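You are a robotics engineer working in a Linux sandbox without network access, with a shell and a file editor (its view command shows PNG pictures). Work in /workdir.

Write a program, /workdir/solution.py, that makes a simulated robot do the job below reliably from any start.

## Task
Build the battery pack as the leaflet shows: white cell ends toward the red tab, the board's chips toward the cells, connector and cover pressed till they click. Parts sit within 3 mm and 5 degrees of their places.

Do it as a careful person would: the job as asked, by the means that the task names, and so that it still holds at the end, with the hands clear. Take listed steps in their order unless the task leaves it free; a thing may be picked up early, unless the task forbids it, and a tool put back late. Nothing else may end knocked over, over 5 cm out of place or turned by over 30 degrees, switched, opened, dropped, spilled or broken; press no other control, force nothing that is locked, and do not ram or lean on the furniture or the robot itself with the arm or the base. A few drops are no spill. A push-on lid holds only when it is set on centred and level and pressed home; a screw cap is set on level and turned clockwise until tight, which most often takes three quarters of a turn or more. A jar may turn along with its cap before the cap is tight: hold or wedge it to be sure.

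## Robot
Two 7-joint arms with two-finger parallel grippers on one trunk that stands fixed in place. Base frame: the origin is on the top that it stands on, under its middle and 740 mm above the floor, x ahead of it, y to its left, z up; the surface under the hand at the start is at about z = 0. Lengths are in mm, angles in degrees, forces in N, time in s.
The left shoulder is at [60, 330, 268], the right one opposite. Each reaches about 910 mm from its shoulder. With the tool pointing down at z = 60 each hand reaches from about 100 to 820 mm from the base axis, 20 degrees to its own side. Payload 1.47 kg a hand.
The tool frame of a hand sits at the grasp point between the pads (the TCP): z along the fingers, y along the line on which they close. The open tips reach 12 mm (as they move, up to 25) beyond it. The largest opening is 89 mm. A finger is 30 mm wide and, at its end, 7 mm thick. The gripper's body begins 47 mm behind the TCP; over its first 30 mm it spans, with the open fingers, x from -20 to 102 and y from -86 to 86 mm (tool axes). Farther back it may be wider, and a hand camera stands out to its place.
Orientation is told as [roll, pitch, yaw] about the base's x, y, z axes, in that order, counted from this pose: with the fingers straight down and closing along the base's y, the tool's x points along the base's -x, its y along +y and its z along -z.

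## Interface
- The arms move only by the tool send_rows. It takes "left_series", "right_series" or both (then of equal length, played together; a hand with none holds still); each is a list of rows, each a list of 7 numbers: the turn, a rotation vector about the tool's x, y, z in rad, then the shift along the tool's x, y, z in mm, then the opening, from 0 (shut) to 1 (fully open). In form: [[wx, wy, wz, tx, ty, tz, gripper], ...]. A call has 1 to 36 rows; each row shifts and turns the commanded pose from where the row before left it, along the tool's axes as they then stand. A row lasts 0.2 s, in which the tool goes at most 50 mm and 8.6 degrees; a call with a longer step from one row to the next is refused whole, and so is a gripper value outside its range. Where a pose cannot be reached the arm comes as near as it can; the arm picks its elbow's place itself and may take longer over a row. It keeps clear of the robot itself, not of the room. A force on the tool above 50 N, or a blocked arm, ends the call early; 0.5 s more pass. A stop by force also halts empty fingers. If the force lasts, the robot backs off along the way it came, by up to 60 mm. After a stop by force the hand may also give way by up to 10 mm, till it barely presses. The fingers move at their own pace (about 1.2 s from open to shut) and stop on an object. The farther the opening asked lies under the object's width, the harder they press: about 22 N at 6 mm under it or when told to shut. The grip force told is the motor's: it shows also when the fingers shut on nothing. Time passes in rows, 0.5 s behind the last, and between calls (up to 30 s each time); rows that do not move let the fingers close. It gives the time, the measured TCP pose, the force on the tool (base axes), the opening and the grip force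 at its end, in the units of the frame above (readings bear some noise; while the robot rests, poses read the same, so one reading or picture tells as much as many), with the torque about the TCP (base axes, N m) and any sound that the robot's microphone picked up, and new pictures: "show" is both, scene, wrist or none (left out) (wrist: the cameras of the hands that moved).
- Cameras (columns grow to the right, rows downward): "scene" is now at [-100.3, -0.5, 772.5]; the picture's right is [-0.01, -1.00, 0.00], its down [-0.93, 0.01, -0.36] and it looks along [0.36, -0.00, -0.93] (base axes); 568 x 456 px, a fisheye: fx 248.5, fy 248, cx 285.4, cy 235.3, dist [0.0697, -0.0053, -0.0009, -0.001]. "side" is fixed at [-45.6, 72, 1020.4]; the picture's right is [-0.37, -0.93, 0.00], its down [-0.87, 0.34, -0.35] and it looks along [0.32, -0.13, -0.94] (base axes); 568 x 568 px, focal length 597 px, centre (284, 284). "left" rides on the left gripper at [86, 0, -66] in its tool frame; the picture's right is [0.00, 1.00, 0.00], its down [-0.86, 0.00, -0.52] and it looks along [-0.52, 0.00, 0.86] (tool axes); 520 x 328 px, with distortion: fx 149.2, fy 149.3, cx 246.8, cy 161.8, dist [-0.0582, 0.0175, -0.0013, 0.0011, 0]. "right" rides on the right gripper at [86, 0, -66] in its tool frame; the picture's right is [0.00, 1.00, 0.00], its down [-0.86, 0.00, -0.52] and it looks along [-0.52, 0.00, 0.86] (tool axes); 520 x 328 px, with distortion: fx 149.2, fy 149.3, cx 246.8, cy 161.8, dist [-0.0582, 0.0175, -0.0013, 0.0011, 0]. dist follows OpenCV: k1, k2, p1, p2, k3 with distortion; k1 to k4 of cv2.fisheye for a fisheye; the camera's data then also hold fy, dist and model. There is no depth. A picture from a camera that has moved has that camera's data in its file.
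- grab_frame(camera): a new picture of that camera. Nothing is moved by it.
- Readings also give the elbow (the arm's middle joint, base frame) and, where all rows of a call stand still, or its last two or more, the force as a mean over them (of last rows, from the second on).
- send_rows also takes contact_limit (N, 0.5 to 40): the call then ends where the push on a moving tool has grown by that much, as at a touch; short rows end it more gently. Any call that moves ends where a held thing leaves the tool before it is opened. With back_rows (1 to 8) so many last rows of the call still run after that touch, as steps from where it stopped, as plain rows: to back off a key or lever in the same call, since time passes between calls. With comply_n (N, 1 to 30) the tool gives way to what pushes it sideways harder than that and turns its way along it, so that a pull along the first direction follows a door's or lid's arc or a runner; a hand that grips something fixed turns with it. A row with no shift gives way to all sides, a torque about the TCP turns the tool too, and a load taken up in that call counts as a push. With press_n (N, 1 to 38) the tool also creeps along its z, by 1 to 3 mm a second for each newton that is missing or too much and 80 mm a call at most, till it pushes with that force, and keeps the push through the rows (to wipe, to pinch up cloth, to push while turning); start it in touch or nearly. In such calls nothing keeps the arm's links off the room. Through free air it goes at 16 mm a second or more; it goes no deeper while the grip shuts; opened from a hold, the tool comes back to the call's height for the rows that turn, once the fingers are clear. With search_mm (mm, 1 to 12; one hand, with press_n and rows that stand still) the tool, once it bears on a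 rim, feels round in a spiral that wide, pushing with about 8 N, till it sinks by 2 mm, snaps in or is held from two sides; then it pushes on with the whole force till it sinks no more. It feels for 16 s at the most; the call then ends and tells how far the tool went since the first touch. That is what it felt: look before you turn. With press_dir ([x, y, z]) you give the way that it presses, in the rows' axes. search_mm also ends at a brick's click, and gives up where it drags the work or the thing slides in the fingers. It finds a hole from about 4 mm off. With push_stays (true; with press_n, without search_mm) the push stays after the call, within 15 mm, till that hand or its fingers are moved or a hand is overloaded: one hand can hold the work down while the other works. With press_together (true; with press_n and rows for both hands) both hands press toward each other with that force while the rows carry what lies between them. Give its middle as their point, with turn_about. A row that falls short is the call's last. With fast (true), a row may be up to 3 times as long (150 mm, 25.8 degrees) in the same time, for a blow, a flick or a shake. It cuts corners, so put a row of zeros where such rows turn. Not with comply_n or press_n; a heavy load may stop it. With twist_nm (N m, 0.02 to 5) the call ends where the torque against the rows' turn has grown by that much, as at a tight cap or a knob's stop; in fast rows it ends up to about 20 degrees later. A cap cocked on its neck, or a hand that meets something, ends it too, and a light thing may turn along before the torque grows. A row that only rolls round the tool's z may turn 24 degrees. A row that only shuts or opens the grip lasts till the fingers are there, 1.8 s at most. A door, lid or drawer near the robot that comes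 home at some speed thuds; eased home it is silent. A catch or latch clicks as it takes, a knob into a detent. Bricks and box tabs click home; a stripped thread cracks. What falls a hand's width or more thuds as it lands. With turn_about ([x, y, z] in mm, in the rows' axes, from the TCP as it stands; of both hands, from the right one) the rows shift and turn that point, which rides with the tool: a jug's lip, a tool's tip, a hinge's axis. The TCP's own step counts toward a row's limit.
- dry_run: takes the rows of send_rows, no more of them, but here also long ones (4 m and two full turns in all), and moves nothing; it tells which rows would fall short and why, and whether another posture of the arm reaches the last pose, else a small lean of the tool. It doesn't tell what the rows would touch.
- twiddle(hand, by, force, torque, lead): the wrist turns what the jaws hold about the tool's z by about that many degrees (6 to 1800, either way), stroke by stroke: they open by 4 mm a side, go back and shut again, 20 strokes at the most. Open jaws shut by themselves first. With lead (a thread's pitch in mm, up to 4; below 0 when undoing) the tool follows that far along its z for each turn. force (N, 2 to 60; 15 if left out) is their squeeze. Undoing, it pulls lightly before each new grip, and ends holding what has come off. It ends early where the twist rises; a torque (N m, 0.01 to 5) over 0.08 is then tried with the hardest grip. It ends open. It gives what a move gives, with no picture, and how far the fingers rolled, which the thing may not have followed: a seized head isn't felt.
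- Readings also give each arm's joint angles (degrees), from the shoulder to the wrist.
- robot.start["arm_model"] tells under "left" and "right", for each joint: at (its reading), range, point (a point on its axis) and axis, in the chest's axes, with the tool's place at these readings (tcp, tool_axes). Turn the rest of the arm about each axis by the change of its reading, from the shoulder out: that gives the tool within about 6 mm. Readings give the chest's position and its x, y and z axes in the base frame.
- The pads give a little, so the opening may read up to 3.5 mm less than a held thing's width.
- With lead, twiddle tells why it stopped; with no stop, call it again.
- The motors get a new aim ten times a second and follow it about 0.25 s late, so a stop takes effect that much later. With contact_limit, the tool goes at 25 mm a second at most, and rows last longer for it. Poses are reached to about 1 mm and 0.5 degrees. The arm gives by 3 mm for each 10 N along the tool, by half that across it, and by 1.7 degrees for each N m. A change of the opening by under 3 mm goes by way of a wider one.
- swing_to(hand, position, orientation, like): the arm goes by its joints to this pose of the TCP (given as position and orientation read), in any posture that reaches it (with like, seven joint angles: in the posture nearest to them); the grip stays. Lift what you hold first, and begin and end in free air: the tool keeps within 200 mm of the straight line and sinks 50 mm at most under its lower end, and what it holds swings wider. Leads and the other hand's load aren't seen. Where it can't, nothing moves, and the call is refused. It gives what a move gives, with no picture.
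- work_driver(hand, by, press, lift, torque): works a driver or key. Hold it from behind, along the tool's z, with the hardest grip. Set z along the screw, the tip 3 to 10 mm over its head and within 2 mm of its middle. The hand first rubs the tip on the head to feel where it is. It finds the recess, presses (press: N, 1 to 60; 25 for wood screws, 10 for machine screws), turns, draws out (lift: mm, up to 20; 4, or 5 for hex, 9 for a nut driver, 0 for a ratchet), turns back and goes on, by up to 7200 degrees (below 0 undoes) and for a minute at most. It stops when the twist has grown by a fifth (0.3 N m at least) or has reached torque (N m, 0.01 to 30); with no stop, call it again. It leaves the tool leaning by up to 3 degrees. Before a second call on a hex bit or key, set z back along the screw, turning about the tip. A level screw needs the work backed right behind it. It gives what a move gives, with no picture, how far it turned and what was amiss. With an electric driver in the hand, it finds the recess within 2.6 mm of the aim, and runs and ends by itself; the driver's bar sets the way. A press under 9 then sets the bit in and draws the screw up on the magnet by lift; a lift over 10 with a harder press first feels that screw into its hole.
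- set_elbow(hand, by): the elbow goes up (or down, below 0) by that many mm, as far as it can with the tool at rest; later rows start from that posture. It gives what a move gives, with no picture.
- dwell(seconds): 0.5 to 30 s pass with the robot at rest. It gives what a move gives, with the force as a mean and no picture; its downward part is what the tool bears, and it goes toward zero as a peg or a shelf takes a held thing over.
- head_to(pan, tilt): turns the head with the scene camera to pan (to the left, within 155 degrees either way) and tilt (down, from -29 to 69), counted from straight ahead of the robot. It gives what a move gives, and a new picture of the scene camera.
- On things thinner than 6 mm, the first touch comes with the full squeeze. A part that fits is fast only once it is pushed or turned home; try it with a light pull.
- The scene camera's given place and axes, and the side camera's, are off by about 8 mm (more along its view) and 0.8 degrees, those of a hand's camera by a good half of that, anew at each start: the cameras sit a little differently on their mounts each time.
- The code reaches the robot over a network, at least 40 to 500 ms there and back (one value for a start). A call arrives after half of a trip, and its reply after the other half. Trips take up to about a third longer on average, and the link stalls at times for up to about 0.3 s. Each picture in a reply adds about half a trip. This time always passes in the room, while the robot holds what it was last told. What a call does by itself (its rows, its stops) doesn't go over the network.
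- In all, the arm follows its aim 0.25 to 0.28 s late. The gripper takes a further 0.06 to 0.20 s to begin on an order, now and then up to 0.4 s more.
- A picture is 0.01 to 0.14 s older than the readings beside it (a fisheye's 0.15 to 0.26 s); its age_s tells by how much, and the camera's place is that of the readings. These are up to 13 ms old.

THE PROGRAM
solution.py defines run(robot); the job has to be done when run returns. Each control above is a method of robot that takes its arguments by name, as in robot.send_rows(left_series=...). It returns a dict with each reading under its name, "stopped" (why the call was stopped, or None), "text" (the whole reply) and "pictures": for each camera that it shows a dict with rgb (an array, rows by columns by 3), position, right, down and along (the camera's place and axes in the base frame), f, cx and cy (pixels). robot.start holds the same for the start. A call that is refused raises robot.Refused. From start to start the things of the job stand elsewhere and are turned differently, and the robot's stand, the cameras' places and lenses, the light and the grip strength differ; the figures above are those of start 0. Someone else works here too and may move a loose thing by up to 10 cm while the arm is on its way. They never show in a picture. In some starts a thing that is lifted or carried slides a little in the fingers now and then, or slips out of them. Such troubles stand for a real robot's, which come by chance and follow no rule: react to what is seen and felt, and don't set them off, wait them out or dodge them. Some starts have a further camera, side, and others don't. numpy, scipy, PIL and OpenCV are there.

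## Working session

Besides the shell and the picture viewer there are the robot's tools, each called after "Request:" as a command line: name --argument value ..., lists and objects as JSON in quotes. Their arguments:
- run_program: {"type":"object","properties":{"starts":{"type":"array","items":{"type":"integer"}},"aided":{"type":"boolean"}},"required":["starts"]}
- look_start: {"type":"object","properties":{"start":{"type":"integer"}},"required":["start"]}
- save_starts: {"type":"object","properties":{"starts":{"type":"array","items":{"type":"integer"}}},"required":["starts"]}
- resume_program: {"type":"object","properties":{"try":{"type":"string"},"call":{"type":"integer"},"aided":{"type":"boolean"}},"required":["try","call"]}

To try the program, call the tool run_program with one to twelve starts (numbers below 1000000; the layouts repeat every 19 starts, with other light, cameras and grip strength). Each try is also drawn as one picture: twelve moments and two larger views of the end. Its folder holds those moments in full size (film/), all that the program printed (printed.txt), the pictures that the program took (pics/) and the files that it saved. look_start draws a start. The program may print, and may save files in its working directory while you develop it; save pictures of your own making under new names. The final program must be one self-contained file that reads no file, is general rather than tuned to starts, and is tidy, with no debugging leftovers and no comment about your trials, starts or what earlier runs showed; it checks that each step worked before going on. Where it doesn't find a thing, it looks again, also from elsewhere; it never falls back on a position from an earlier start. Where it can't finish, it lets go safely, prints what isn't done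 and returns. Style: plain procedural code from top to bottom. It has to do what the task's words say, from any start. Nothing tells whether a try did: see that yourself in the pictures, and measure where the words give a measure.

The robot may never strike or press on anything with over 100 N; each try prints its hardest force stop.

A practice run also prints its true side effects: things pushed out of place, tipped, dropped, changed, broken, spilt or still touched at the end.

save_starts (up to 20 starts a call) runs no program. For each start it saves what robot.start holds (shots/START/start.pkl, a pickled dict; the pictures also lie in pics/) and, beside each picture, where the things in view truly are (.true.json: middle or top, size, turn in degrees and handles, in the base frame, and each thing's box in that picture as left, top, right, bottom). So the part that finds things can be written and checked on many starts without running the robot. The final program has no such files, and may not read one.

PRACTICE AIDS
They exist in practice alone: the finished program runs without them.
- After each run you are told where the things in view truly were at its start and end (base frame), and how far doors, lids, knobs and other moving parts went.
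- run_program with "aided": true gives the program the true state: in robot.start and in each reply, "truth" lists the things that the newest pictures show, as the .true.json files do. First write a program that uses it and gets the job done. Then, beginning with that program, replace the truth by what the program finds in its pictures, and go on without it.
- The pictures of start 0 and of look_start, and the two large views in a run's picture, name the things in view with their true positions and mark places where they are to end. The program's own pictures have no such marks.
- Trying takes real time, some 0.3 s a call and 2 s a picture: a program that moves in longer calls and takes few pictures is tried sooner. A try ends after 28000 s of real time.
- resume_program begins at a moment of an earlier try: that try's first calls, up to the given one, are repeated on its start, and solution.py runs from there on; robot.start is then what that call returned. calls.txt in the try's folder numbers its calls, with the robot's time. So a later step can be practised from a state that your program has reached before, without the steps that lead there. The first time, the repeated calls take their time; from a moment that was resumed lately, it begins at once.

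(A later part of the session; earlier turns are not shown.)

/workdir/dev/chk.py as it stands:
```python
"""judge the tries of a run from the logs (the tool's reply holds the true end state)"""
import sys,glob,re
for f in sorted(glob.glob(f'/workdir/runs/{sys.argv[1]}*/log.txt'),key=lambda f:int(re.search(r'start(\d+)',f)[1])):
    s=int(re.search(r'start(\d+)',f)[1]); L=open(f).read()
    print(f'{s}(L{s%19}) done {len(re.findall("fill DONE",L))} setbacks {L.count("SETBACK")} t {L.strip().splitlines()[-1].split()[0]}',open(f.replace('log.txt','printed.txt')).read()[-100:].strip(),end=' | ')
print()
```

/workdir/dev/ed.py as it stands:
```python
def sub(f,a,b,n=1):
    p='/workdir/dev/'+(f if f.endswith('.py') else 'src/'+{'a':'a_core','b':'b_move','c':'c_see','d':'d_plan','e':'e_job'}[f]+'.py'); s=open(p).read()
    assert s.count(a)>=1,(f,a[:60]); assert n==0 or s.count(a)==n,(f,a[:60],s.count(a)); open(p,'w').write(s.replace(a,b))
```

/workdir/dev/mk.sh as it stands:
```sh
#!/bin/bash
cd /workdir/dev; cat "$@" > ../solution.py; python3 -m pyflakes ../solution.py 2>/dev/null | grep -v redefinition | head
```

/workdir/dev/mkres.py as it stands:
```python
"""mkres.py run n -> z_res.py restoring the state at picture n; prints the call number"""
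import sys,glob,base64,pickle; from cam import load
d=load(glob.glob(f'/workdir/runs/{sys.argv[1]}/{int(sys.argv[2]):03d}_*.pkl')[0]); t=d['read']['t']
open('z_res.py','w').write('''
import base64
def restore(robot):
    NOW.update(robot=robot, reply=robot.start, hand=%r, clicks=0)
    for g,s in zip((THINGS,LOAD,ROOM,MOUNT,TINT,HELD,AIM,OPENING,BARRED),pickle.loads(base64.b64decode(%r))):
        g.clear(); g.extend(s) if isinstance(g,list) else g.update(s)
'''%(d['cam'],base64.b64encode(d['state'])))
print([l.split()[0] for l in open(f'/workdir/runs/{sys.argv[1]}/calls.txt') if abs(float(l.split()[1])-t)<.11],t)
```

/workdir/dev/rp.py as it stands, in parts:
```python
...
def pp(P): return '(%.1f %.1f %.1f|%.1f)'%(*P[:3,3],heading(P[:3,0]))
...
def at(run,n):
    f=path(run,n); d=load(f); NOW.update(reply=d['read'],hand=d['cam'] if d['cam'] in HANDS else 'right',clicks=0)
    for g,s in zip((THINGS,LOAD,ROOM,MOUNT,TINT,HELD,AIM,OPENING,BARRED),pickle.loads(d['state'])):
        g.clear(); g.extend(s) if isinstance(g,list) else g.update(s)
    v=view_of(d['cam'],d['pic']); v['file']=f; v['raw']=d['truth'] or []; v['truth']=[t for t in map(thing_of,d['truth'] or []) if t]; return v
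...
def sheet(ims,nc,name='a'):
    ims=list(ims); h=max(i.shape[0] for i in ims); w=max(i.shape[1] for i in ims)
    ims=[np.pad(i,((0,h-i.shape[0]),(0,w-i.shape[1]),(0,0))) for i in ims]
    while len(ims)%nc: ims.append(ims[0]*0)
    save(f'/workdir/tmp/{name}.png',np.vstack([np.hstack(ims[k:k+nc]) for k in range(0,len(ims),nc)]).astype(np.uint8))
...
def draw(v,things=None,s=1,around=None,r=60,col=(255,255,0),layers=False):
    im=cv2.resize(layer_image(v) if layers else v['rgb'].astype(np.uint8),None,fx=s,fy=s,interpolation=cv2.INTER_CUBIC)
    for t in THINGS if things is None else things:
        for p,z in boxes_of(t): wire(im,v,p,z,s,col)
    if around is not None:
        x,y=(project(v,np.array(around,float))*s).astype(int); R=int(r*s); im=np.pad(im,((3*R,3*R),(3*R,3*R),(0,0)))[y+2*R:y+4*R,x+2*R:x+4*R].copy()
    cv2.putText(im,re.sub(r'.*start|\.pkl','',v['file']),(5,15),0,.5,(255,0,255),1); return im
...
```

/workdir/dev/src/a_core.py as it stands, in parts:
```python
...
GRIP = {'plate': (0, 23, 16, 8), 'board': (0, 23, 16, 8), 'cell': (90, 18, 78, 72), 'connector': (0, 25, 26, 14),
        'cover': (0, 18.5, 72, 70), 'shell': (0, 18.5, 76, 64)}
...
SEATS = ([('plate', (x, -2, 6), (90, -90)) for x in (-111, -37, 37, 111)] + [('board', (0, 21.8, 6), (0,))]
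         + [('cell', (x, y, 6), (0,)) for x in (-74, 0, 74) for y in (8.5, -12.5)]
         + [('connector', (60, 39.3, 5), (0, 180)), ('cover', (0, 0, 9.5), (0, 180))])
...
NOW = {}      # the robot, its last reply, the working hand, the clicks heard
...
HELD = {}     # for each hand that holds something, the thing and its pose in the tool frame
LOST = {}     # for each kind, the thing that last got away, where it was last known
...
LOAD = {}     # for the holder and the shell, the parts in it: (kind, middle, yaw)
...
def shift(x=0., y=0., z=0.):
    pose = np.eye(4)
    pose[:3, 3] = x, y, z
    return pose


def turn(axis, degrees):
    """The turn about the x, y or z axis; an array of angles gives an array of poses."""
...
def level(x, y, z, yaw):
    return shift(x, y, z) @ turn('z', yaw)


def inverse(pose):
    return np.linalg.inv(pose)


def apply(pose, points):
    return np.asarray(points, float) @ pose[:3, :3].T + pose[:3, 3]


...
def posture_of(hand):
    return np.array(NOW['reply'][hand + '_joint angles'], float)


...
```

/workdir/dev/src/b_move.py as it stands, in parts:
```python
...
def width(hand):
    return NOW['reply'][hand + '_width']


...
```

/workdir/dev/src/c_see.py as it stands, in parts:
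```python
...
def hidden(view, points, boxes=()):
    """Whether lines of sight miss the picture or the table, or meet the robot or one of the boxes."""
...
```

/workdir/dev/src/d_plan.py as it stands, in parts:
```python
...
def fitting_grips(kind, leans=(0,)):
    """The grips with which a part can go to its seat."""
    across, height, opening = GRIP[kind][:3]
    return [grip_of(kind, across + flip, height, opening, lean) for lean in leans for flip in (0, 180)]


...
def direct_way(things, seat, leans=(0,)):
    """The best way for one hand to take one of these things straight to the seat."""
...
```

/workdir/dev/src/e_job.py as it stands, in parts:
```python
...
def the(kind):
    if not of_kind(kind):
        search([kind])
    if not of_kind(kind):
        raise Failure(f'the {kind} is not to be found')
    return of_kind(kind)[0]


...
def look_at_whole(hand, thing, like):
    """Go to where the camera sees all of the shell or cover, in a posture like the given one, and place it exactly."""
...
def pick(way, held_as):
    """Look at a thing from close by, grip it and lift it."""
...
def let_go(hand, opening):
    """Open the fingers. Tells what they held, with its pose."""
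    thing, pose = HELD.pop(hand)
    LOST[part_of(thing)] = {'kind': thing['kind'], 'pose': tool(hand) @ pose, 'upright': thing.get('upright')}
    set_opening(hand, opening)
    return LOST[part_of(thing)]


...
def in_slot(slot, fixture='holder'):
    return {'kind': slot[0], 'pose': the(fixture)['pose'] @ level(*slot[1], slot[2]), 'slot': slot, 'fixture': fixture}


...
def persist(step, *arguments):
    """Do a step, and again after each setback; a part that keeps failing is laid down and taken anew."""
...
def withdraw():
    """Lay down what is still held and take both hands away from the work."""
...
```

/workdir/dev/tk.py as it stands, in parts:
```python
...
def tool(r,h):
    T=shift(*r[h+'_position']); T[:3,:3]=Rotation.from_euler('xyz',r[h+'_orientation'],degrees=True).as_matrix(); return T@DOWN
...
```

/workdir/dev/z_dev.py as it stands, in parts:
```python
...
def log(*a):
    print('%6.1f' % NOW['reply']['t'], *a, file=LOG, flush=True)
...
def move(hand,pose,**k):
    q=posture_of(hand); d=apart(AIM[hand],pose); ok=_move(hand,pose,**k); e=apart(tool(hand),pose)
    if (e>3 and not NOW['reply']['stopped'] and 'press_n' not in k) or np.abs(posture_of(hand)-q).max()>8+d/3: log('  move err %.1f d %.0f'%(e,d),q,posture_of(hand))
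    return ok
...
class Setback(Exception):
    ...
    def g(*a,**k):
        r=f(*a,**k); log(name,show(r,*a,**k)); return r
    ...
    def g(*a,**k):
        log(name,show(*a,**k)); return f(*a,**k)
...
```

```bash
cd /workdir/dev; ls /workdir/runs/041_start241 | grep -v pkl; python3 chk.py 041 | tr '|' '\n'; for s in 237 238 239 241 242 243 244 245; do echo == $s; grep "SETBACK\|lift_off\|shove\|settle\|set_down\|STOP\|meeting\|REFUSED\|no travel\|heard thud" /workdir/runs/041_start$s/log.txt | cut -c1-110 | head -34; done
```

```text
calls.txt
film.png
log.txt
printed.txt
solution.py
236(L8) done 13 setbacks 0 t 625.1  
 237(L9) done 13 setbacks 4 t 782.3  
 238(L10) done 13 setbacks 1 t 820.5  
 239(L11) done 13 setbacks 2 t 694.1  
 240(L12) done 13 setbacks 0 t 776.8  
 241(L13) done 13 setbacks 17 t 1073.1  
 242(L14) done 13 setbacks 2 t 843.0  
 243(L15) done 13 setbacks 1 t 679.3  
 244(L16) done 13 setbacks 3 t 657.6  
 245(L17) done 13 setbacks 2 t 707.4  
 
== 237
 261.7 SETBACK the plate slipped from the hand #39
 261.7   no travel left [ 55.7  19.1   2.6 118.1  -1.4  42.6  34.3] [ 56.6  14.1  -0.  126.3   0.   39.6  56.2
 280.1 SETBACK the plate is not where it was last seen #40
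 282.4 lift_off plate (341.5 -182.9 5.5|84.0) False
 303.0 set_down (419.0 -160.1 27.8|-174.1)
 311.3 lift_off plate (342.6 -190.8 5.5|96.0) True
 340.3 meeting left [-66.6  76.8  85.  144.   -2.9  32.6 -91.8] [ 37.8 -37.9   1.5 162.7  58.6  26.1  11.8]
 398.1 SETBACK the holder is not where it was last seen #47
 569.6   heard thud
 569.6 SETBACK the cell slipped from the hand #68
 569.6   no travel left [ 12.    1.7  -4.5 130.9 -23.3  46.1  56.7] [ 48.8  -1.1   0.  146.3   0.   34.8  48.5
== 238
 142.5 set_down (240.0 -100.0 24.5|-76.2)
 666.4 set_down (191.8 116.6 30.2|-71.4)
 765.5 SETBACK the cover is not where it was last seen #95
== 239
  43.1 REFUSED swing_to it found no way there; nothing moved [ 40.8  22.   49.9 114.  -38.6  66.3 134.7] [ 31.
  44.2 REFUSED swing_to it found no way there; nothing moved [ 40.8  22.   49.9 114.  -38.6  66.3 134.7] [ 36.
  44.2 SETBACK the right arm finds no way #11
  44.2   no travel right [ 36.8  20.3  44.6 106.9 -32.   65.7 121. ] [ 40.8  22.   49.9 114.  -38.6  66.3 134.
 140.2 set_down (220.0 60.0 24.5|81.2)
 507.1 SETBACK the cell is not where it was last seen #76
== 241
 224.6 SETBACK the plate slipped from the hand #36
 224.6   no travel right [ 73.1   7.6   1.  135.4  -0.4  37.2 120.4] [ 74.    7.3  -0.  135.7   0.   37.  120.
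 238.2 SETBACK the plate is not where it was last seen #37
 380.7 SETBACK the cell is not where it was last seen #49
 533.2 set_down (464.5 420.9 30.5|126.6)
 560.2 SETBACK the cell slipped from the hand #68
 560.2   no travel left [  5.6 -22.  -32.  169.1 -10.4  34.   21.6] [ 56.8 -28.    0.  170.9   0.   37.1  10.8
 625.2 set_down (454.8 370.1 30.1|-99.9)
 654.3 SETBACK the cell slipped from the hand #77
 654.3   no travel left [ 24.2 -21.7 -31.6 145.9   0.1  55.5 -12.2] [ 70.4 -17.8   0.  163.2   0.   34.6  24.5
 708.8 REFUSED swing_to it found no way there; nothing moved [  69.    22.5   21.7  117.7    1.3   36.8 -154.6
 710.4 REFUSED swing_to it found no way there; nothing moved [  69.    22.5   21.7  117.7    1.3   36.8 -154.6
 712.5 REFUSED swing_to it found no way there; nothing moved [  69.    22.5   21.7  117.7    1.3   36.8 -154.6
 712.5 SETBACK the right arm finds no way #83
 712.5   no travel right [  59.9   16.5   19.4  115.2    1.    45.6 -143.6] [  69.    22.5   21.7  117.7    1.
 712.5 REFUSED swing_to it found no way there; nothing moved [  31.9   41.8   63.2  115.3  -40.2   45.6 -126.6
 712.5 REFUSED swing_to it found no way there; nothing moved [  45.9   29.2   41.3  115.2  -19.6   45.6 -135.1
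 717.3 REFUSED swing_to it found no way there; nothing moved [  45.9   29.2   41.3  115.2  -19.6   45.6 -135.1
 718.4 SETBACK the right arm finds no way #83
 718.4   no travel right [  52.6   24.    31.6  115.2  -10.5   45.3 -139.4] [  31.9   41.8   63.2  115.3  -40.
 718.4 REFUSED swing_to it found no way there; nothing moved [  24.3   23.5   68.3  116.7  -15.1   57.9 -113.2
 718.4 REFUSED swing_to it found no way there; nothing moved [  38.4   23.7   49.9  115.9  -12.8   51.6 -126.3
 718.4 REFUSED swing_to it found no way there; nothing moved [  45.5   23.9   40.8  115.6  -11.7   48.5 -132.9
 722.5 SETBACK the right arm finds no way #83
 722.5   no travel right [  52.6   24.    31.6  115.2  -10.5   45.3 -139.4] [  23.8   61.6   78.7  112.8  -62.
 722.5 SETBACK the right arm finds no way #83
 722.5   no travel right [  52.6   24.    31.6  115.2  -10.5   45.3 -139.4] [-142.7  -35.7 -123.8  116.2  -30.
 748.1 REFUSED swing_to it found no way there; nothing moved [ 51.8 -82.5  69.9 172.   52.1  95.9 -58.4] [ 81.
 750.1 REFUSED swing_to it found no way there; nothing moved [ 51.8 -82.5  69.9 172.   52.1  95.9 -58.4] [ 65.
 751.6 REFUSED swing_to it found no way there; nothing moved [ 51.8 -82.5  69.9 172.   52.1  95.9 -58.4] [ 58.
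 752.9 REFUSED swing_to it found no way there; nothing moved [ 51.8 -82.5  69.9 172.   52.1  95.9 -58.4] [ 57.
 752.9 SETBACK the left arm finds no way #83
 752.9   no travel left [ 57.2 -76.4  65.8 163.4  47.9  95.6 -47. ] [ 51.8 -82.5  69.9 172.   52.1  95.9 -58.4
 767.3 set_down (277.7 55.5 30.1|-117.6)
== 242
 598.4 SETBACK the cell is not where it was last seen #65
 654.9 SETBACK there is no room for the fingers at the cell #71
 680.9 set_down (466.6 377.7 30.5|-121.0)
== 243
 359.8 SETBACK the cell is not where it was last seen #50
 544.4 set_down (241.1 241.8 30.1|45.9)
== 244
 516.3 SETBACK the cell is not where it was last seen #70
 523.9 SETBACK the fingers did not get down to the cell #71
 580.4 SETBACK the shell is not where it was last seen #78
== 245
 497.6 REFUSED swing_to it found no way there; nothing moved [ 67.   21.4  19.2 115.4   1.   57.2  30.7] [ 30.
 499.0 REFUSED swing_to it found no way there; nothing moved [ 67.   21.4  19.2 115.4   1.   57.2  30.7] [ 50.
 500.4 REFUSED swing_to it found no way there; nothing moved [ 67.   21.4  19.2 115.4   1.   57.2  30.7] [ 55.
 500.4 SETBACK the right arm finds no way #64
 500.4   no travel right [ 55.5  15.7  20.2 112.9  -0.1  63.9  33.4] [ 67.   21.4  19.2 115.4   1.   57.2  30.
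 547.7 REFUSED swing_to it found no way there; nothing moved [-124.4  -52.    58.2  170.1   39.    84.9  -23.1
 550.1 REFUSED swing_to it found no way there; nothing moved [-124.4  -52.    58.2  170.1   39.    84.9  -23.1
 551.8 REFUSED swing_to it found no way there; nothing moved [-124.4  -52.    58.2  170.1   39.    84.9  -23.1
 553.2 REFUSED swing_to it found no way there; nothing moved [-124.4  -52.    58.2  170.1   39.    84.9  -23.1
 553.2 SETBACK the left arm finds no way #69
 553.2   no travel left [-104.9  -44.9   47.3  161.1   31.6   85.6  -31.9] [-124.4  -52.    58.2  170.1   39. 
 570.3 set_down (202.6 200.3 30.1|41.9)
```

```bash
cd /workdir/dev; awk '$1>690' /workdir/runs/041_start241/log.txt | grep "SETBACK\|lift_off\|shove\|settle\|set_down\|STOP\|meeting\|DONE\|pick\|search\|no travel" | cut -c1-190 | head -60
```

```text
 695.8 fill DONE 10 cell
 699.2 pick cell right cost 15.1 grip 4.2 (47.4 228.7 9.0|62.4) [  69.    22.5   21.7  117.7    1.3   36.8 -154.6]
 712.5 SETBACK the right arm finds no way #83
 712.5   no travel right [  59.9   16.5   19.4  115.2    1.    45.6 -143.6] [  69.    22.5   21.7  117.7    1.3   36.8 -154.6] [131.1  34.3 102.4 138.4   2.8  33.1]
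 712.5 pick cell right cost 14.7 grip 4.2 (47.4 228.7 9.0|62.4) [  31.9   41.8   63.2  115.3  -40.2   45.6 -126.6]
 718.4 SETBACK the right arm finds no way #83
 718.4   no travel right [  52.6   24.    31.6  115.2  -10.5   45.3 -139.4] [  31.9   41.8   63.2  115.3  -40.2   45.6 -126.6] [133.5  25.1  56.2 137.8   2.8  33.1]
 718.4 pick cell right cost 16.4 grip 4.2 (47.4 228.7 9.0|62.4) [  23.8   61.6   78.7  112.8  -62.3   60.8 -114.6]
 722.5 SETBACK the right arm finds no way #83
 722.5   no travel right [  52.6   24.    31.6  115.2  -10.5   45.3 -139.4] [  23.8   61.6   78.7  112.8  -62.3   60.8 -114.6] [133.5  25.1  56.2 138.6   2.8  33.1]
 722.5 pick cell right cost 17.3 grip 4.2 (47.4 228.7 9.0|62.4) [-142.7  -35.7 -123.8  116.2  -30.7   41.7 -132.6]
 722.5 SETBACK the right arm finds no way #83
 722.5   no travel right [  52.6   24.    31.6  115.2  -10.5   45.3 -139.4] [-142.7  -35.7 -123.8  116.2  -30.7   41.7 -132.6] [133.5  25.1  56.2 137.6   2.8  33.1]
 722.5 pick cell left cost 17.4 grip 4.1 (47.4 228.7 9.0|62.4) [ 51.8 -82.5  69.9 172.   52.1  95.9 -58.4]
 752.9 SETBACK the left arm finds no way #83
 752.9   no travel left [ 57.2 -76.4  65.8 163.4  47.9  95.6 -47. ] [ 51.8 -82.5  69.9 172.   52.1  95.9 -58.4] [434.9  49.2  77.1 390.8  29.3  32.3]
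 752.9 pick cell left cost 17.5 grip 6.1 (47.4 228.7 9.0|62.4) [ 61.5 -29.7  53.4 166.1  14.3  74.2 -24.2]
 767.3 set_down (277.7 55.5 30.1|-117.6)
 787.1 pick cell left cost 2.8 grip 0.0 (280.9 60.5 9.0|62.4) [ 50.7  -7.   -0.  152.9  -0.   34.1  23.1]
 812.1 SETBACK something is in the way of the cell #87
 825.6 SETBACK something is in the way of the cell #89
 827.9 set_down (219.8 0.2 27.7|134.3)
 845.7 pick cell left cost 0.8 grip 0.0 (220.6 -0.8 9.0|-135.6) [ 64.1  -3.6   0.  149.1   0.   34.4  18.5]
 868.0 SETBACK something is in the way of the cell #93
 881.8 SETBACK something is in the way of the cell #95
 895.5 SETBACK something is in the way of the cell #97
 909.3 SETBACK something is in the way of the cell #99
 911.5 set_down (219.6 0.4 26.7|-46.0)
 923.8 pick cell left cost 0.8 grip 0.0 (219.9 -0.3 9.0|-136.0) [ 64.2  -3.7   0.  149.3   0.   34.4  18.2]
 946.3 SETBACK something is in the way of the cell #103
 972.9 fill DONE 11 cell
 976.4 pick connector left cost 0.0 grip 0.0 (225.9 -169.1 8.0|132.4) [ 71.6  21.9  -0.  114.6   0.   43.5  24. ]
1027.3 fill DONE 12 connector
1027.3 pick cover right cost 1.0 grip 0.0 (384.0 91.7 9.5|84.8) [ 52.5  22.9  -0.  113.2   0.   44.  -32.4]
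1073.1 fill DONE 13 cover
```

View /workdir/runs/041_start241/film.png

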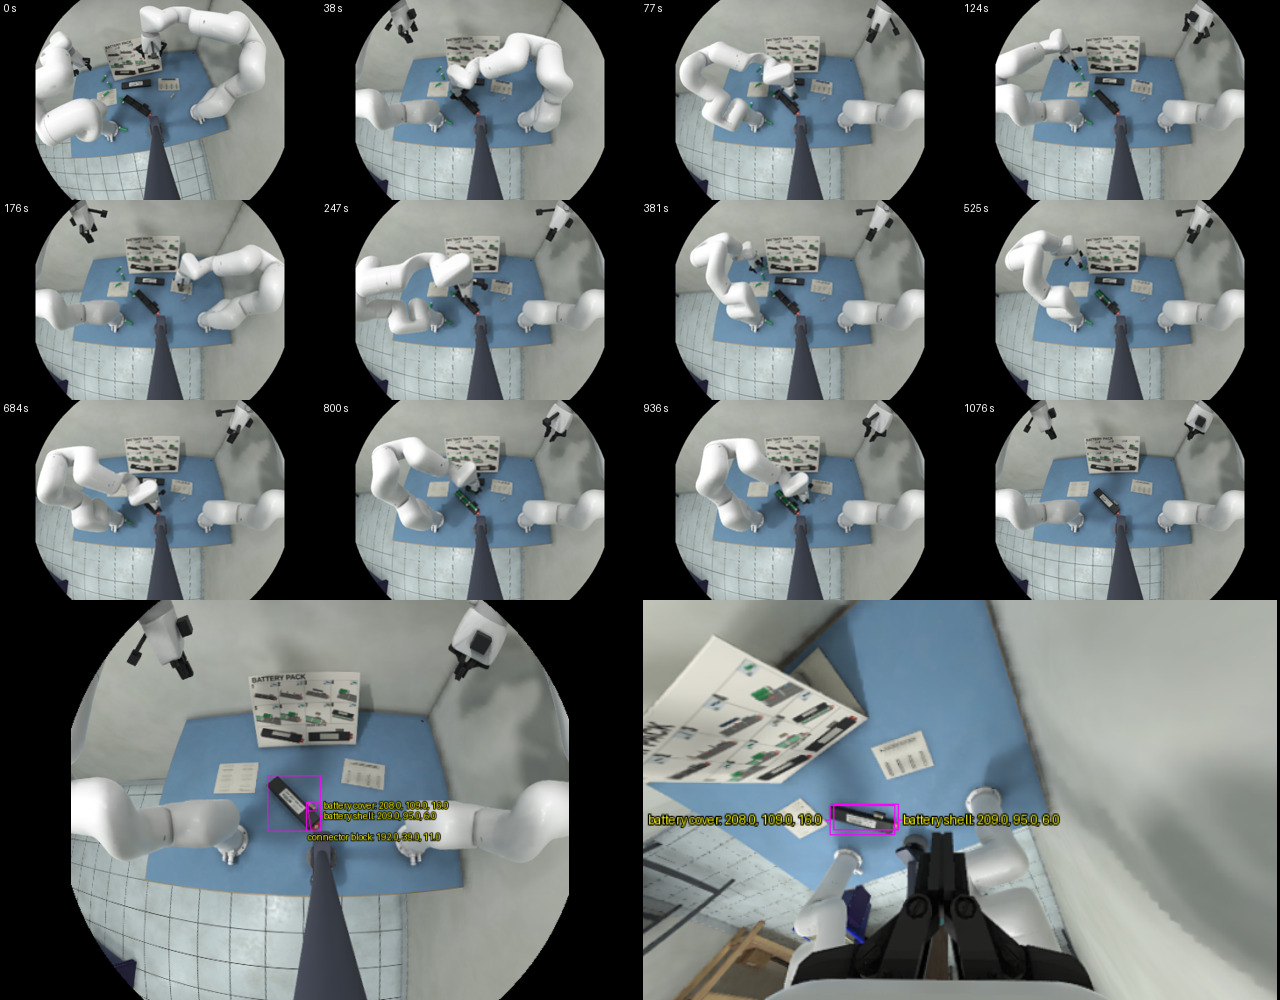

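```bash
cd /workdir/dev; export OMP_NUM_THREADS=1; awk '$1>680 && $1<975' /workdir/runs/041_start241/log.txt | grep "lower\|SETBACK some\|move err\|fit.*shell\|press" | cut -c1-170 | head -70; echo; for s in 236 237 238 239 240 241 242 243 244 245; do echo $s $(grep "lower z.* of 4[12]" /workdir/runs/041_start$s/log.txt | awk '{printf "%.1f%s ", $4-$6, ($7=="True"?"*":"")}'); done
```

```text
 682.6 lower z 46.1 of 42.5 True
 688.4 lower z 45.4 of 40.4 True
 690.1 press 5 N -> z 45.3 F [-1.2, 1.8, 6.6] M [0.03, -0.04, -0.02]
 691.6 press_home cell -0.1 True -1
 699.2     fit #83 shell (207.0 109.3 6.0|-135.8) d (-0.0 0.2 0.0|-0.1) [88] 63
 718.4   move err 27.4 d 38 [  52.2   22.9   31.2  115.5  -10.1   45.3 -138.6] [  52.6   24.    31.6  115.2  -10.5   45.3 -139.4]
 722.5   move err 24.7 d 25 [  52.6   24.    31.6  115.2  -10.5   45.3 -139.4] [  52.6   24.    31.6  115.2  -10.5   45.3 -139.4]
 763.1 lower z 30.3 of 30.1 False
 783.4 lower z 32.8 of 28.1 True
 791.9     fit #85 shell (207.1 109.9 6.0|-135.6) d (-0.5 -0.4 0.0|0.2) [98] 26
 796.9 lower z 27.7 of 27.0 False
 807.6     fit #87 shell (207.2 109.1 6.0|-135.7) d (0.5 0.6 0.0|-0.1) [85 90] 64
 812.1 lower z 50.4 of 43.0 True
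 812.1 SETBACK something is in the way of the cell #87
 817.6     fit #88 shell (206.7 109.0 6.0|-135.9) d (0.4 -0.3 0.0|-0.2) [82] 37
 821.0     fit #89 shell (206.7 109.1 6.0|-135.8) d (-0.0 -0.0 0.0|0.0) [81 84] 37
 825.6 lower z 49.8 of 43.0 True
 825.6 SETBACK something is in the way of the cell #89
 836.6 lower z 29.8 of 25.7 True
 845.7     fit #90 shell (206.7 109.3 6.0|-135.7) d (-0.2 -0.2 0.0|0.1) [84] 40
 850.7     fit #91 shell (206.7 109.6 6.0|-135.7) d (-0.2 -0.2 0.0|0.0) [96] 31
 855.5 lower z 26.7 of 27.0 False
 863.4     fit #93 shell (206.8 109.4 6.0|-135.7) d (0.1 0.2 0.0|-0.0) [85 85] 74
 868.0 lower z 50.0 of 42.0 True
 868.0 SETBACK something is in the way of the cell #93
 873.5     fit #94 shell (207.0 109.5 6.0|-136.0) d (-0.3 0.0 0.0|-0.3) [82] 51
 877.1     fit #95 shell (207.2 109.2 6.0|-135.7) d (0.0 0.4 0.0|0.3) [80 88] 85
 881.8 lower z 49.4 of 42.0 True
 881.8 SETBACK something is in the way of the cell #95
 887.4     fit #96 shell (206.8 109.3 6.0|-136.0) d (0.2 -0.3 0.0|-0.3) [89] 52
 890.9     fit #97 shell (206.8 109.3 6.0|-135.7) d (-0.0 -0.1 0.0|0.3) [81 86] 86
 895.5 lower z 49.4 of 42.0 True
 895.5 SETBACK something is in the way of the cell #97
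 901.2     fit #98 shell (207.0 109.4 6.0|-136.1) d (-0.2 0.1 0.0|-0.4) [92] 52
 904.7     fit #99 shell (206.8 109.5 6.0|-135.8) d (0.0 -0.2 0.0|0.3) [81 83] 85
 909.3 lower z 49.5 of 42.0 True
 909.3 SETBACK something is in the way of the cell #99
 916.7 lower z 29.4 of 24.7 True
 923.8     fit #100 shell (207.1 109.4 6.0|-135.9) d (-0.1 0.3 0.0|-0.1) [89] 66
 929.0     fit #101 shell (206.7 109.2 6.0|-135.5) d (0.4 -0.2 0.0|0.4) [92] 31
 933.8 lower z 26.5 of 27.0 False
 941.5     fit #103 shell (206.8 109.6 6.0|-135.6) d (-0.4 -0.2 0.0|-0.1) [80 81] 90
 946.3 lower z 49.4 of 41.8 True
 946.3 SETBACK something is in the way of the cell #103
 951.9     fit #104 shell (206.9 109.5 6.0|-136.0) d (0.0 0.2 0.0|-0.4) [91] 52
 955.3     fit #105 shell (207.0 109.4 6.0|-135.8) d (0.0 0.1 0.0|0.2) [87 85] 89
 960.0 lower z 42.6 of 41.8 False
 965.8 lower z 45.2 of 40.4 True
 967.5 press 5 N -> z 45.2 F [-0.2, 0.1, 5.6] M [-0.0, -0.04, 0.01]
 969.0 press_home cell -0.2 True -1

236 0.0 0.0 -0.5 0.1 -0.4 0.6
237 0.0 0.3 0.2 -0.1 -0.6 0.5
238 0.1 -0.4 0.0 0.4
239 -0.4 0.6 0.4 0.4 0.0 0.7
240 4.8* -0.4 0.2 0.8 -0.5 0.6
241 -0.2 -0.3 0.4 0.1 3.6* 8.0* 7.4* 7.4* 7.5* 7.6* 0.8
242 0.6 0.1 0.1 0.3 0.3 0.6
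243 -0.2 -0.5 -0.7 0.0 0.5 0.1
244 1.0 -0.6 1.3 0.4
245 4.6* 0.7 -0.1 -0.3 -0.2 0.2 0.2
```

```bash
cd /workdir/dev; export OMP_NUM_THREADS=1; cat > t21.py <<'E'
from rp import *
ims=[]
for n in (82,87,89,93,95,97,103,105,106):
    v=at('041_start241',n); h=v['camera']; S=level(207.3,109.0,6,-136)
    print(n,h,posture_of(h),pp(inverse(S)@tool(h)),width(h),[ (pp(p)) for t,p in HELD.values()], pp(inverse(S)@the('shell')['pose']))
    if n in(87,95,103,105): ims.append(draw(v,[the('shell')],s=3,around=apply(S,(74,-2,6)),r=110))
sheet(ims,2)
E
python3 t21.py; awk '$2>940 && $2<962' /workdir/runs/041_start241/calls.txt
```

```text
82 left [ 70.3 -17.6  -0.2 163.1   0.3  34.5  23.9] (73.8 7.9 72.0|90.0) 78.9 [] (0.1 -0.6 0.0|0.3)
87 left [  87.3  -22.8  -17.7  166.3  -11.4   36.3 -145.3] (73.6 -13.0 72.6|-89.4) 64.9 ['(-0.3 0.0 18.7|-90.0)'] (-0.4 -0.8 0.0|0.4)
89 left [  86.2  -22.5  -16.5  166.2  -10.6   36.1 -146. ] (73.8 -12.7 72.0|-89.6) 64.9 ['(-0.3 0.0 18.7|-90.0)'] (0.4 -0.4 0.0|0.1)
93 left [ 72.8 -22.   -0.8 166.6  -0.3  35.5  26.8] (74.2 -13.7 72.0|90.5) 64.8 ['(0.6 0.0 17.7|90.0)'] (0.0 -0.8 0.0|0.3)
95 left [ 71.4 -21.9   0.7 166.6   0.8  35.4  25.9] (74.1 -13.2 71.6|90.5) 64.8 ['(0.6 0.0 17.7|90.0)'] (-0.1 -0.6 0.0|0.0)
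97 left [ 70.9 -22.    1.3 166.7   1.   35.3  25.8] (73.7 -13.1 72.0|90.5) 64.8 ['(0.6 0.0 17.7|90.0)'] (0.1 -0.5 0.0|-0.0)
103 left [ 72.8 -21.8  -0.6 166.5  -0.8  35.3  27.4] (74.7 -12.6 72.0|90.6) 64.9 ['(-0.3 0.0 17.5|90.0)'] (0.3 -0.6 0.0|0.5)
105 left [ 71.1 -22.    1.  166.6   0.6  35.2  25.9] (73.5 -12.2 72.3|90.3) 64.9 ['(-0.3 0.0 17.5|90.0)'] (-0.1 -0.6 0.0|-0.0)
106 left [ 70.2 -22.6   1.9 166.7   1.2  35.7  25.4] (72.6 -12.9 74.0|90.3) 78.4 [] (-0.0 -0.5 0.0|0.2)
558 940.7 s swing_to
559 941.5 s send_rows
560 942.8 s send_rows
561 943.7 s send_rows
562 944.7 s send_rows
563 946.3 s send_rows
564 947.6 s send_rows
565 948.5 s send_rows
566 951.0 s swing_to
567 951.9 s send_rows
568 954.4 s swing_to
569 955.3 s send_rows
570 956.5 s send_rows
571 957.5 s send_rows
572 958.5 s send_rows
573 960.0 s send_rows
574 961.0 s send_rows
```

View /workdir/tmp/a.png

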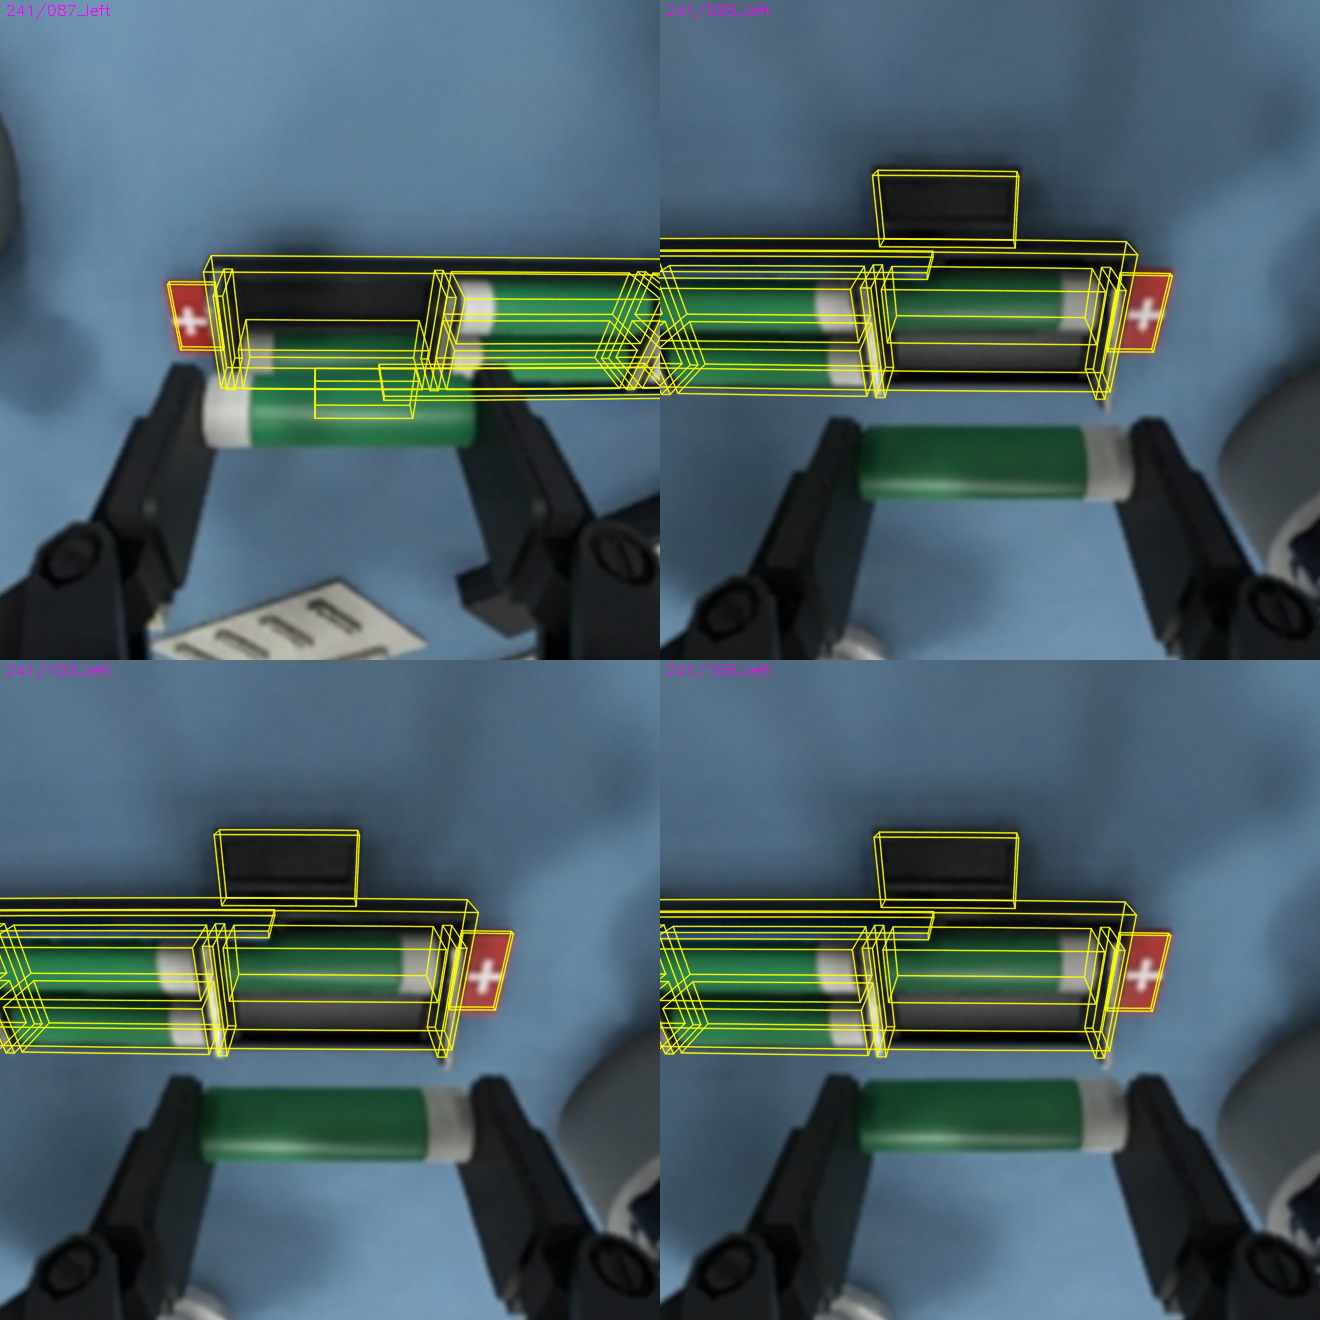

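```bash
cd /workdir/dev; export OMP_NUM_THREADS=1; awk '$1>215 && $1<340' /workdir/runs/041_start241/log.txt | grep -v "fit.*\(cover\|holder\|cell\|conn\)" | cut -c1-150 | head -60
cat > t21.py <<'E'
from rp import *
ims=[]
S=level(207.3,109.0,6,-136)
for n in range(40,108):
    v=at('041_start241',n); h=v['camera']; P=apply(S,(111,-2,10))
    if math.dist(v['pose'][:3,3],P)<210 and not hidden(v,P[None]).any(): ims.append(draw(v,[],s=4,around=P,r=32))
print(len(ims)); sheet(ims[:24],6)
E
python3 t21.py
```

```text
 217.8 lower z 35.4 of 36.0 False
 224.6 SETBACK the plate slipped from the hand #36
 224.6   no travel right [ 73.1   7.6   1.  135.4  -0.4  37.2 120.4] [ 74.    7.3  -0.  135.7   0.   37.  120.2] [128.   40.9  40.9 128.   40.7  41.6]
 224.6 retrieve plate (180.2 86.6 55.3|-46.0)
 224.6 pick plate right cost 0.0 grip 0.0 (180.1 86.0 16.0|-46.2) [ 73.9   7.3   0.  135.8  -0.   37.  -59.9]
 230.4   swing off 3.899999999999937 [ 73.9   7.3   0.  135.8  -0.   37.  -59.9] [ 70.    7.3   3.9 135.9  -0.9  36.7 -59.3] None
 231.3     fit #37 shell (208.1 110.1 6.0|-136.3) d (0.2 -0.0 0.0|-0.1) [93 96] 52
 231.3 reach_down plate (179.9 86.0 16.0|-46.3)
 235.6 lower z 39.6 of 39.0 False
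 238.2 SETBACK the plate is not where it was last seen #37
 246.5 strays #38 (213.1 66.7 1.5|-48.0) (272.8 264.4 1.5|0.0)
 250.4     fit #39 plate (210.6 60.2 9.0|139.6) d (1.3 -0.9 0.0|-4.4) [91] 3
 250.4     fit #39 plate (210.5 60.2 9.0|139.6) d (0.0 0.0 0.0|0.0) [91] 3
 250.4 inspect plate (213.1 66.7 1.5|-48.0) -> [('plate', '(210.5 60.2 9.0|-40.4)', None)]
 250.4 pick plate left cost 0.8 grip 0.0 (300.7 -221.7 13.0|-10.7) [66.4 34.8  0.  93.9 -0.  51.3 55.7]
 256.3 reach_down plate (300.7 -222.0 13.0|-10.5)
 260.5 lower z 36.1 of 36.0 False
 267.7     fit #41 plate (210.6 60.4 9.0|-41.6) d (-0.1 0.2 0.0|-1.2) [82] 3
 267.7     fit #41 shell (208.1 110.2 6.0|-136.1) d (-0.0 -0.1 0.0|0.2) [90 89] 59
 272.8 lower z 39.1 of 29.1 True
 274.6 press 6 N -> z 36.3 F [-1.0, 0.4, 3.8] M [0.01, -0.04, -0.03]
 280.6 lower z 45.4 of 40.4 True
 282.3 press 5 N -> z 45.2 F [0.6, 0.7, 5.9] M [-0.01, -0.02, -0.02]
 283.8 press_home plate -0.2 True -1
 284.7 fill DONE 3 plate
 287.2   swing off 3.5999999999998633 [ 49.5  -7.3   0.  153.3   0.   34.1  93.4] [ 46.   -7.1   3.6 153.1   0.9  34.   92.8] None
 288.1     fit #42 plate (210.6 60.4 9.0|-41.6) d (0.0 0.0 0.0|0.0) [0] 0
 288.1     fit #42 shell (207.6 109.2 6.0|-136.0) d (1.0 0.4 0.0|0.1) [94] 37
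 288.1 pick plate left cost 9.5 grip 6.7 (210.6 60.4 9.0|-41.6) [ 26.3   1.1  30.7 141.5   5.6  57.   11.6]
 292.7   swing off 24.71036068183416 [ 26.3   1.1  30.7 141.5   5.6  57.   11.6] [ 51.    1.    6.  141.6   6.   56.9  11.2] None
 293.7     fit #43 shell (207.8 109.6 6.0|-135.6) d (-0.4 -0.2 0.0|0.4) [98] 48
 293.7     fit #43 plate (213.8 56.8 9.0|-38.8) d (4.8 -0.6 0.0|2.8) [96] 3
 293.7 reach_down plate (213.8 56.8 9.0|-38.8)
 297.9 lower z 36.1 of 35.7 False
 303.2   swing off 12.831842487083556 [ 44.2  -1.3  27.  144.2  11.   55.7  17.8] [ 57.   -1.2  14.3 144.3  10.7  55.4  17.9] None
 304.1     fit #44 shell (207.5 109.3 6.0|-136.0) d (0.4 -0.0 0.0|-0.3) [88 71] 62
 309.3 lower z 40.0 of 33.1 True
 311.0 press 6 N -> z 39.5 F [0.4, 0.5, 5.7] M [0.01, 0.04, -0.0]
 317.3 lower z 49.3 of 44.0 True
 319.0 press 5 N -> z 48.8 F [0.0, -0.5, 6.8] M [-0.01, -0.01, -0.01]
 320.5 press_home plate -0.2 True -1
 321.4 fill DONE 4 plate
 325.0     fit #45 shell (207.1 109.1 6.0|-136.0) d (0.4 -0.1 0.0|-0.0) [92] 49
 325.0 pick board left cost 0.4 grip 0.0 (375.6 -174.8 13.0|-100.5) [ 58.   33.6  -0.   95.9   0.   50.5 -42.5]
 331.4 reach_down board (375.3 -175.9 13.0|-100.2)
 335.6 lower z 35.7 of 36.0 False
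24
```

View /workdir/tmp/a.png

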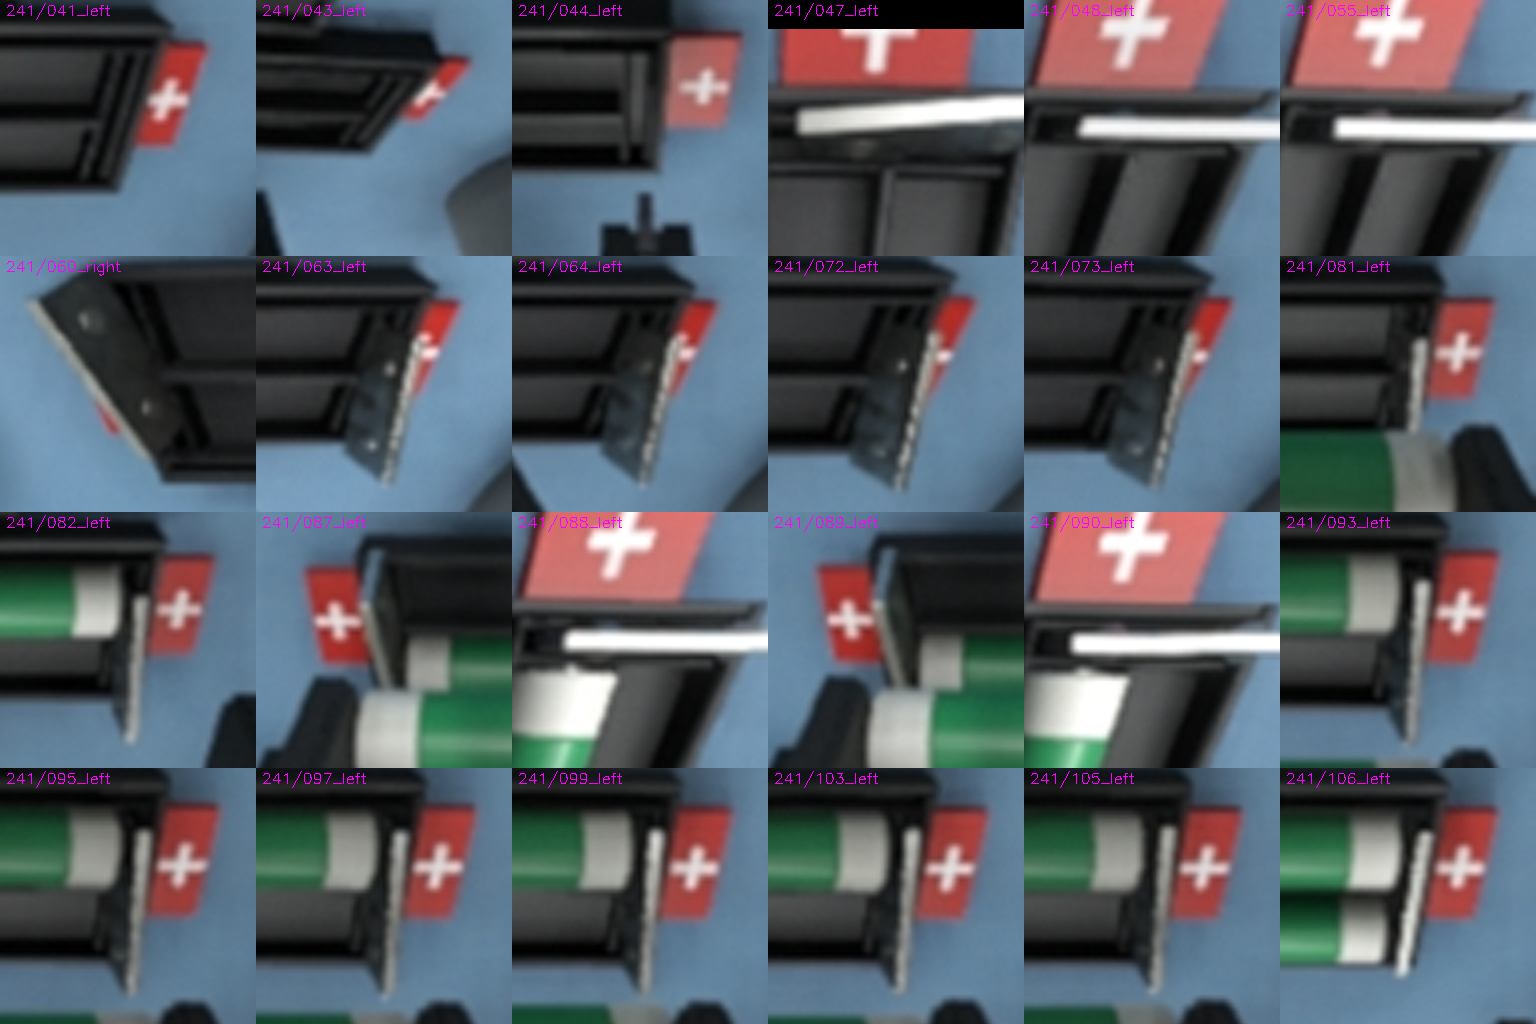

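```bash
cd /workdir/dev; export OMP_NUM_THREADS=1; python3 - <<'E'
from ed import sub
sub('e','''    """Slot the held part in and press it home; one that stays high or does not click is taken out again."""
''','''    """Slot the held part in and press it home; one that stays high or does not click is taken out again.

    A leaning hand is first turned upright, since only level fingertips feel a part that is high at one end.
    """
''')
sub('e','''    thing = let_go(hand, GRIP[kind][3])
    excess, home, side''','''    thing = let_go(hand, GRIP[kind][3])
    if pose[2, 2] > -0.99:
        upright = max((grip['pose'] for grip in fitting_grips(kind)), key=lambda grip: (held @ grip)[0, 0])
        pose, held = pose @ held @ upright, inverse(upright)
        move(hand, shift(z=13) @ pose)
    excess, home, side''')
E
./mk.sh src/*.py; python3 lint.py; python3 mkres.py 041_start241 43
cat > ex15.py <<'E'

def run(robot):
    restore(robot); LOST['plate']={'kind':'plate','pose':level(210,60,9,-41)}
    p=the('plate'); way=direct_way([p],SEATS[3],(20,-20)); print(way['hand'],way['cost'],way['grip']['cost'])
    try:
        pick(way,'seated'); persist(fill,SEATS[3])
    except Failure as f: log('FAILURE',f)
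    look_at_whole(NOW['hand'],the('shell'),posture_of(NOW['hand']))
    withdraw()
E
./mk.sh src/*.py z_dev.py z_res.py ex15.py
```

```text
['164'] 293.7
```

Request:
resume_program --try "041_start241" --call 164

```text
start 241: the program crashed; ended at 293 s after 2 calls; force stops 0; side effects: none; picture: runs/042_start241/film.png
truly, at the start (base frame, mm): battery shell middle [208.0, 96.0, 6.0], turned -136.0 degrees; battery cell middle [353.0, 356.0, 13.0], turned 121.0 degrees; battery cell middle [519.0, 379.0, 9.0], turned -35.0 degrees; battery cell middle [437.0, 326.0, 9.0], turned 28.0 degrees; battery cell middle [269.0, 221.0, 9.0], turned -145.0 degrees; battery cell middle [165.0, 389.0, 9.0], turned -11.0 degrees; battery cell middle [48.0, 229.0, 9.0], turned 62.0 degrees; contact plate middle [323.0, -104.0, 13.0], turned -101.0 degrees; contact plate middle [316.0, -143.0, 13.0], turned -101.0 degrees; contact plate middle [308.0, -182.0, 13.0], turned -101.0 degrees; contact plate middle [301.0, -222.0, 13.0], turned -101.0 degrees; protection board middle [376.0, -175.0, 13.0], turned -101.0 degrees; connector block middle [226.0, -169.0, 8.0], turned 131.0 degrees; battery cover middle [384.0, 92.0, 10.0], turned -95.0 degrees; leaflet middle [569.0, 67.0, 133.0], turned -88.0 degrees; ribbed cell holder middle [320.0, 352.0, 4.0], turned -90.0 degrees
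truly, at the end (base frame, mm): battery shell middle [209.0, 96.0, 6.0], turned -136.0 degrees; battery cell middle [353.0, 356.0, 13.0], turned 121.0 degrees; battery cell middle [519.0, 379.0, 9.0], turned -35.0 degrees; battery cell middle [437.0, 326.0, 9.0], turned 28.0 degrees; battery cell middle [269.0, 221.0, 9.0], turned -145.0 degrees; battery cell middle [165.0, 389.0, 9.0], turned -11.0 degrees; battery cell middle [48.0, 229.0, 9.0], turned 62.0 degrees; contact plate middle [286.0, 187.0, 12.0], turned -136.0 degrees; contact plate middle [233.0, 136.0, 12.0], turned -136.0 degrees; contact plate middle [180.0, 85.0, 12.0], turned -136.0 degrees; contact plate middle [181.0, 85.0, 30.0], turned -136.0 degrees; protection board middle [375.0, -176.0, 13.0], turned -101.0 degrees; connector block middle [226.0, -169.0, 8.0], turned 131.0 degrees; battery cover middle [384.0, 92.0, 10.0], turned -95.0 degrees; slotted plate holder middle [336.0, -168.0, 5.0], turned -101.0 degrees; ribbed cell holder middle [320.0, 352.0, 4.0], turned -90.0 degrees
left 9.510018909928407 6.666666666666667
Traceback (most recent call last):
  File "solution.py", line 1905, in run
    pick(way,'seated'); persist(fill,SEATS[3])
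    ~~~~^^^^^^^^^^^^^^
  File "solution.py", line 1874, in g
    log(name,show(*a,**k)); return f(*a,**k)
                                   ~^^^^^^^^
  File "solution.py", line 1284, in pick
    raise Setback(f'the {part_of(thing)} lies otherwise than it seemed')
<run_path>.Setback: the plate lies otherwise than it seemed
```

```bash
cd /workdir/dev; export OMP_NUM_THREADS=1; grep -m2 -n "pick plate\|#2[5-9]" /workdir/runs/041_start236/log.txt | cut -c1-120; grep -B3 -m1 "pick plate" /workdir/runs/041_start236/log.txt | cut -c1-120
cat > ex15.py <<'E'

def run(robot):
    restore(robot)
    try:
        for n,(lean,off) in enumerate(((20,6),(-20,6),(20,-4),(-10,-7),(10,3))):
            seat=SEATS[n]; things=[in_slot(s) for s in LOAD['holder'] if s[0]==seat[0]]
            way=direct_way(things,seat,(lean,)); g=way['grip']
            way['grip']={**g,'pose':g['pose']@turn('y',lean)@shift(off)@turn('y',-lean)}
            log('TEST',lean,off)
            try: pick(way,'seated')
            except Setback: pass
            persist(fill,seat)
    except Failure as f: log('FAILURE',f)
    look_at_whole(NOW['hand'],the('shell'),posture_of(NOW['hand']))
    withdraw()
E
```

```text
28:  96.9     fit #25 cell (200.5 -74.4 9.0|-6.1) d (0.5 -0.4 0.0|-6.1) [97] 24
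29:  96.9     fit #25 cell (111.6 71.5 9.0|-39.0) d (7.2 -0.4 0.0|-3.0) [94] 18
 113.2     fit #28 cell (201.0 215.9 9.0|78.9) d (2.0 -0.8 0.0|-5.1) [75] 21
 113.2 search {} sh(307,-1) co(418,11) ho(336,-301) ra(320,255) ce(201,-76) co(207,-242) ce(111,71) ce(201,216) ce(398,3
 118.1     fit #29 shell (306.8 -0.5 6.0|-85.5) d (-0.5 0.1 0.0|-0.1) [98] 69
 118.1 pick plate left cost 0.0 grip 0.0 (332.0 -236.4 13.0|-19.1) [  64.3   39.8    0.    85.5   -0.    54.7 -134.7]
```

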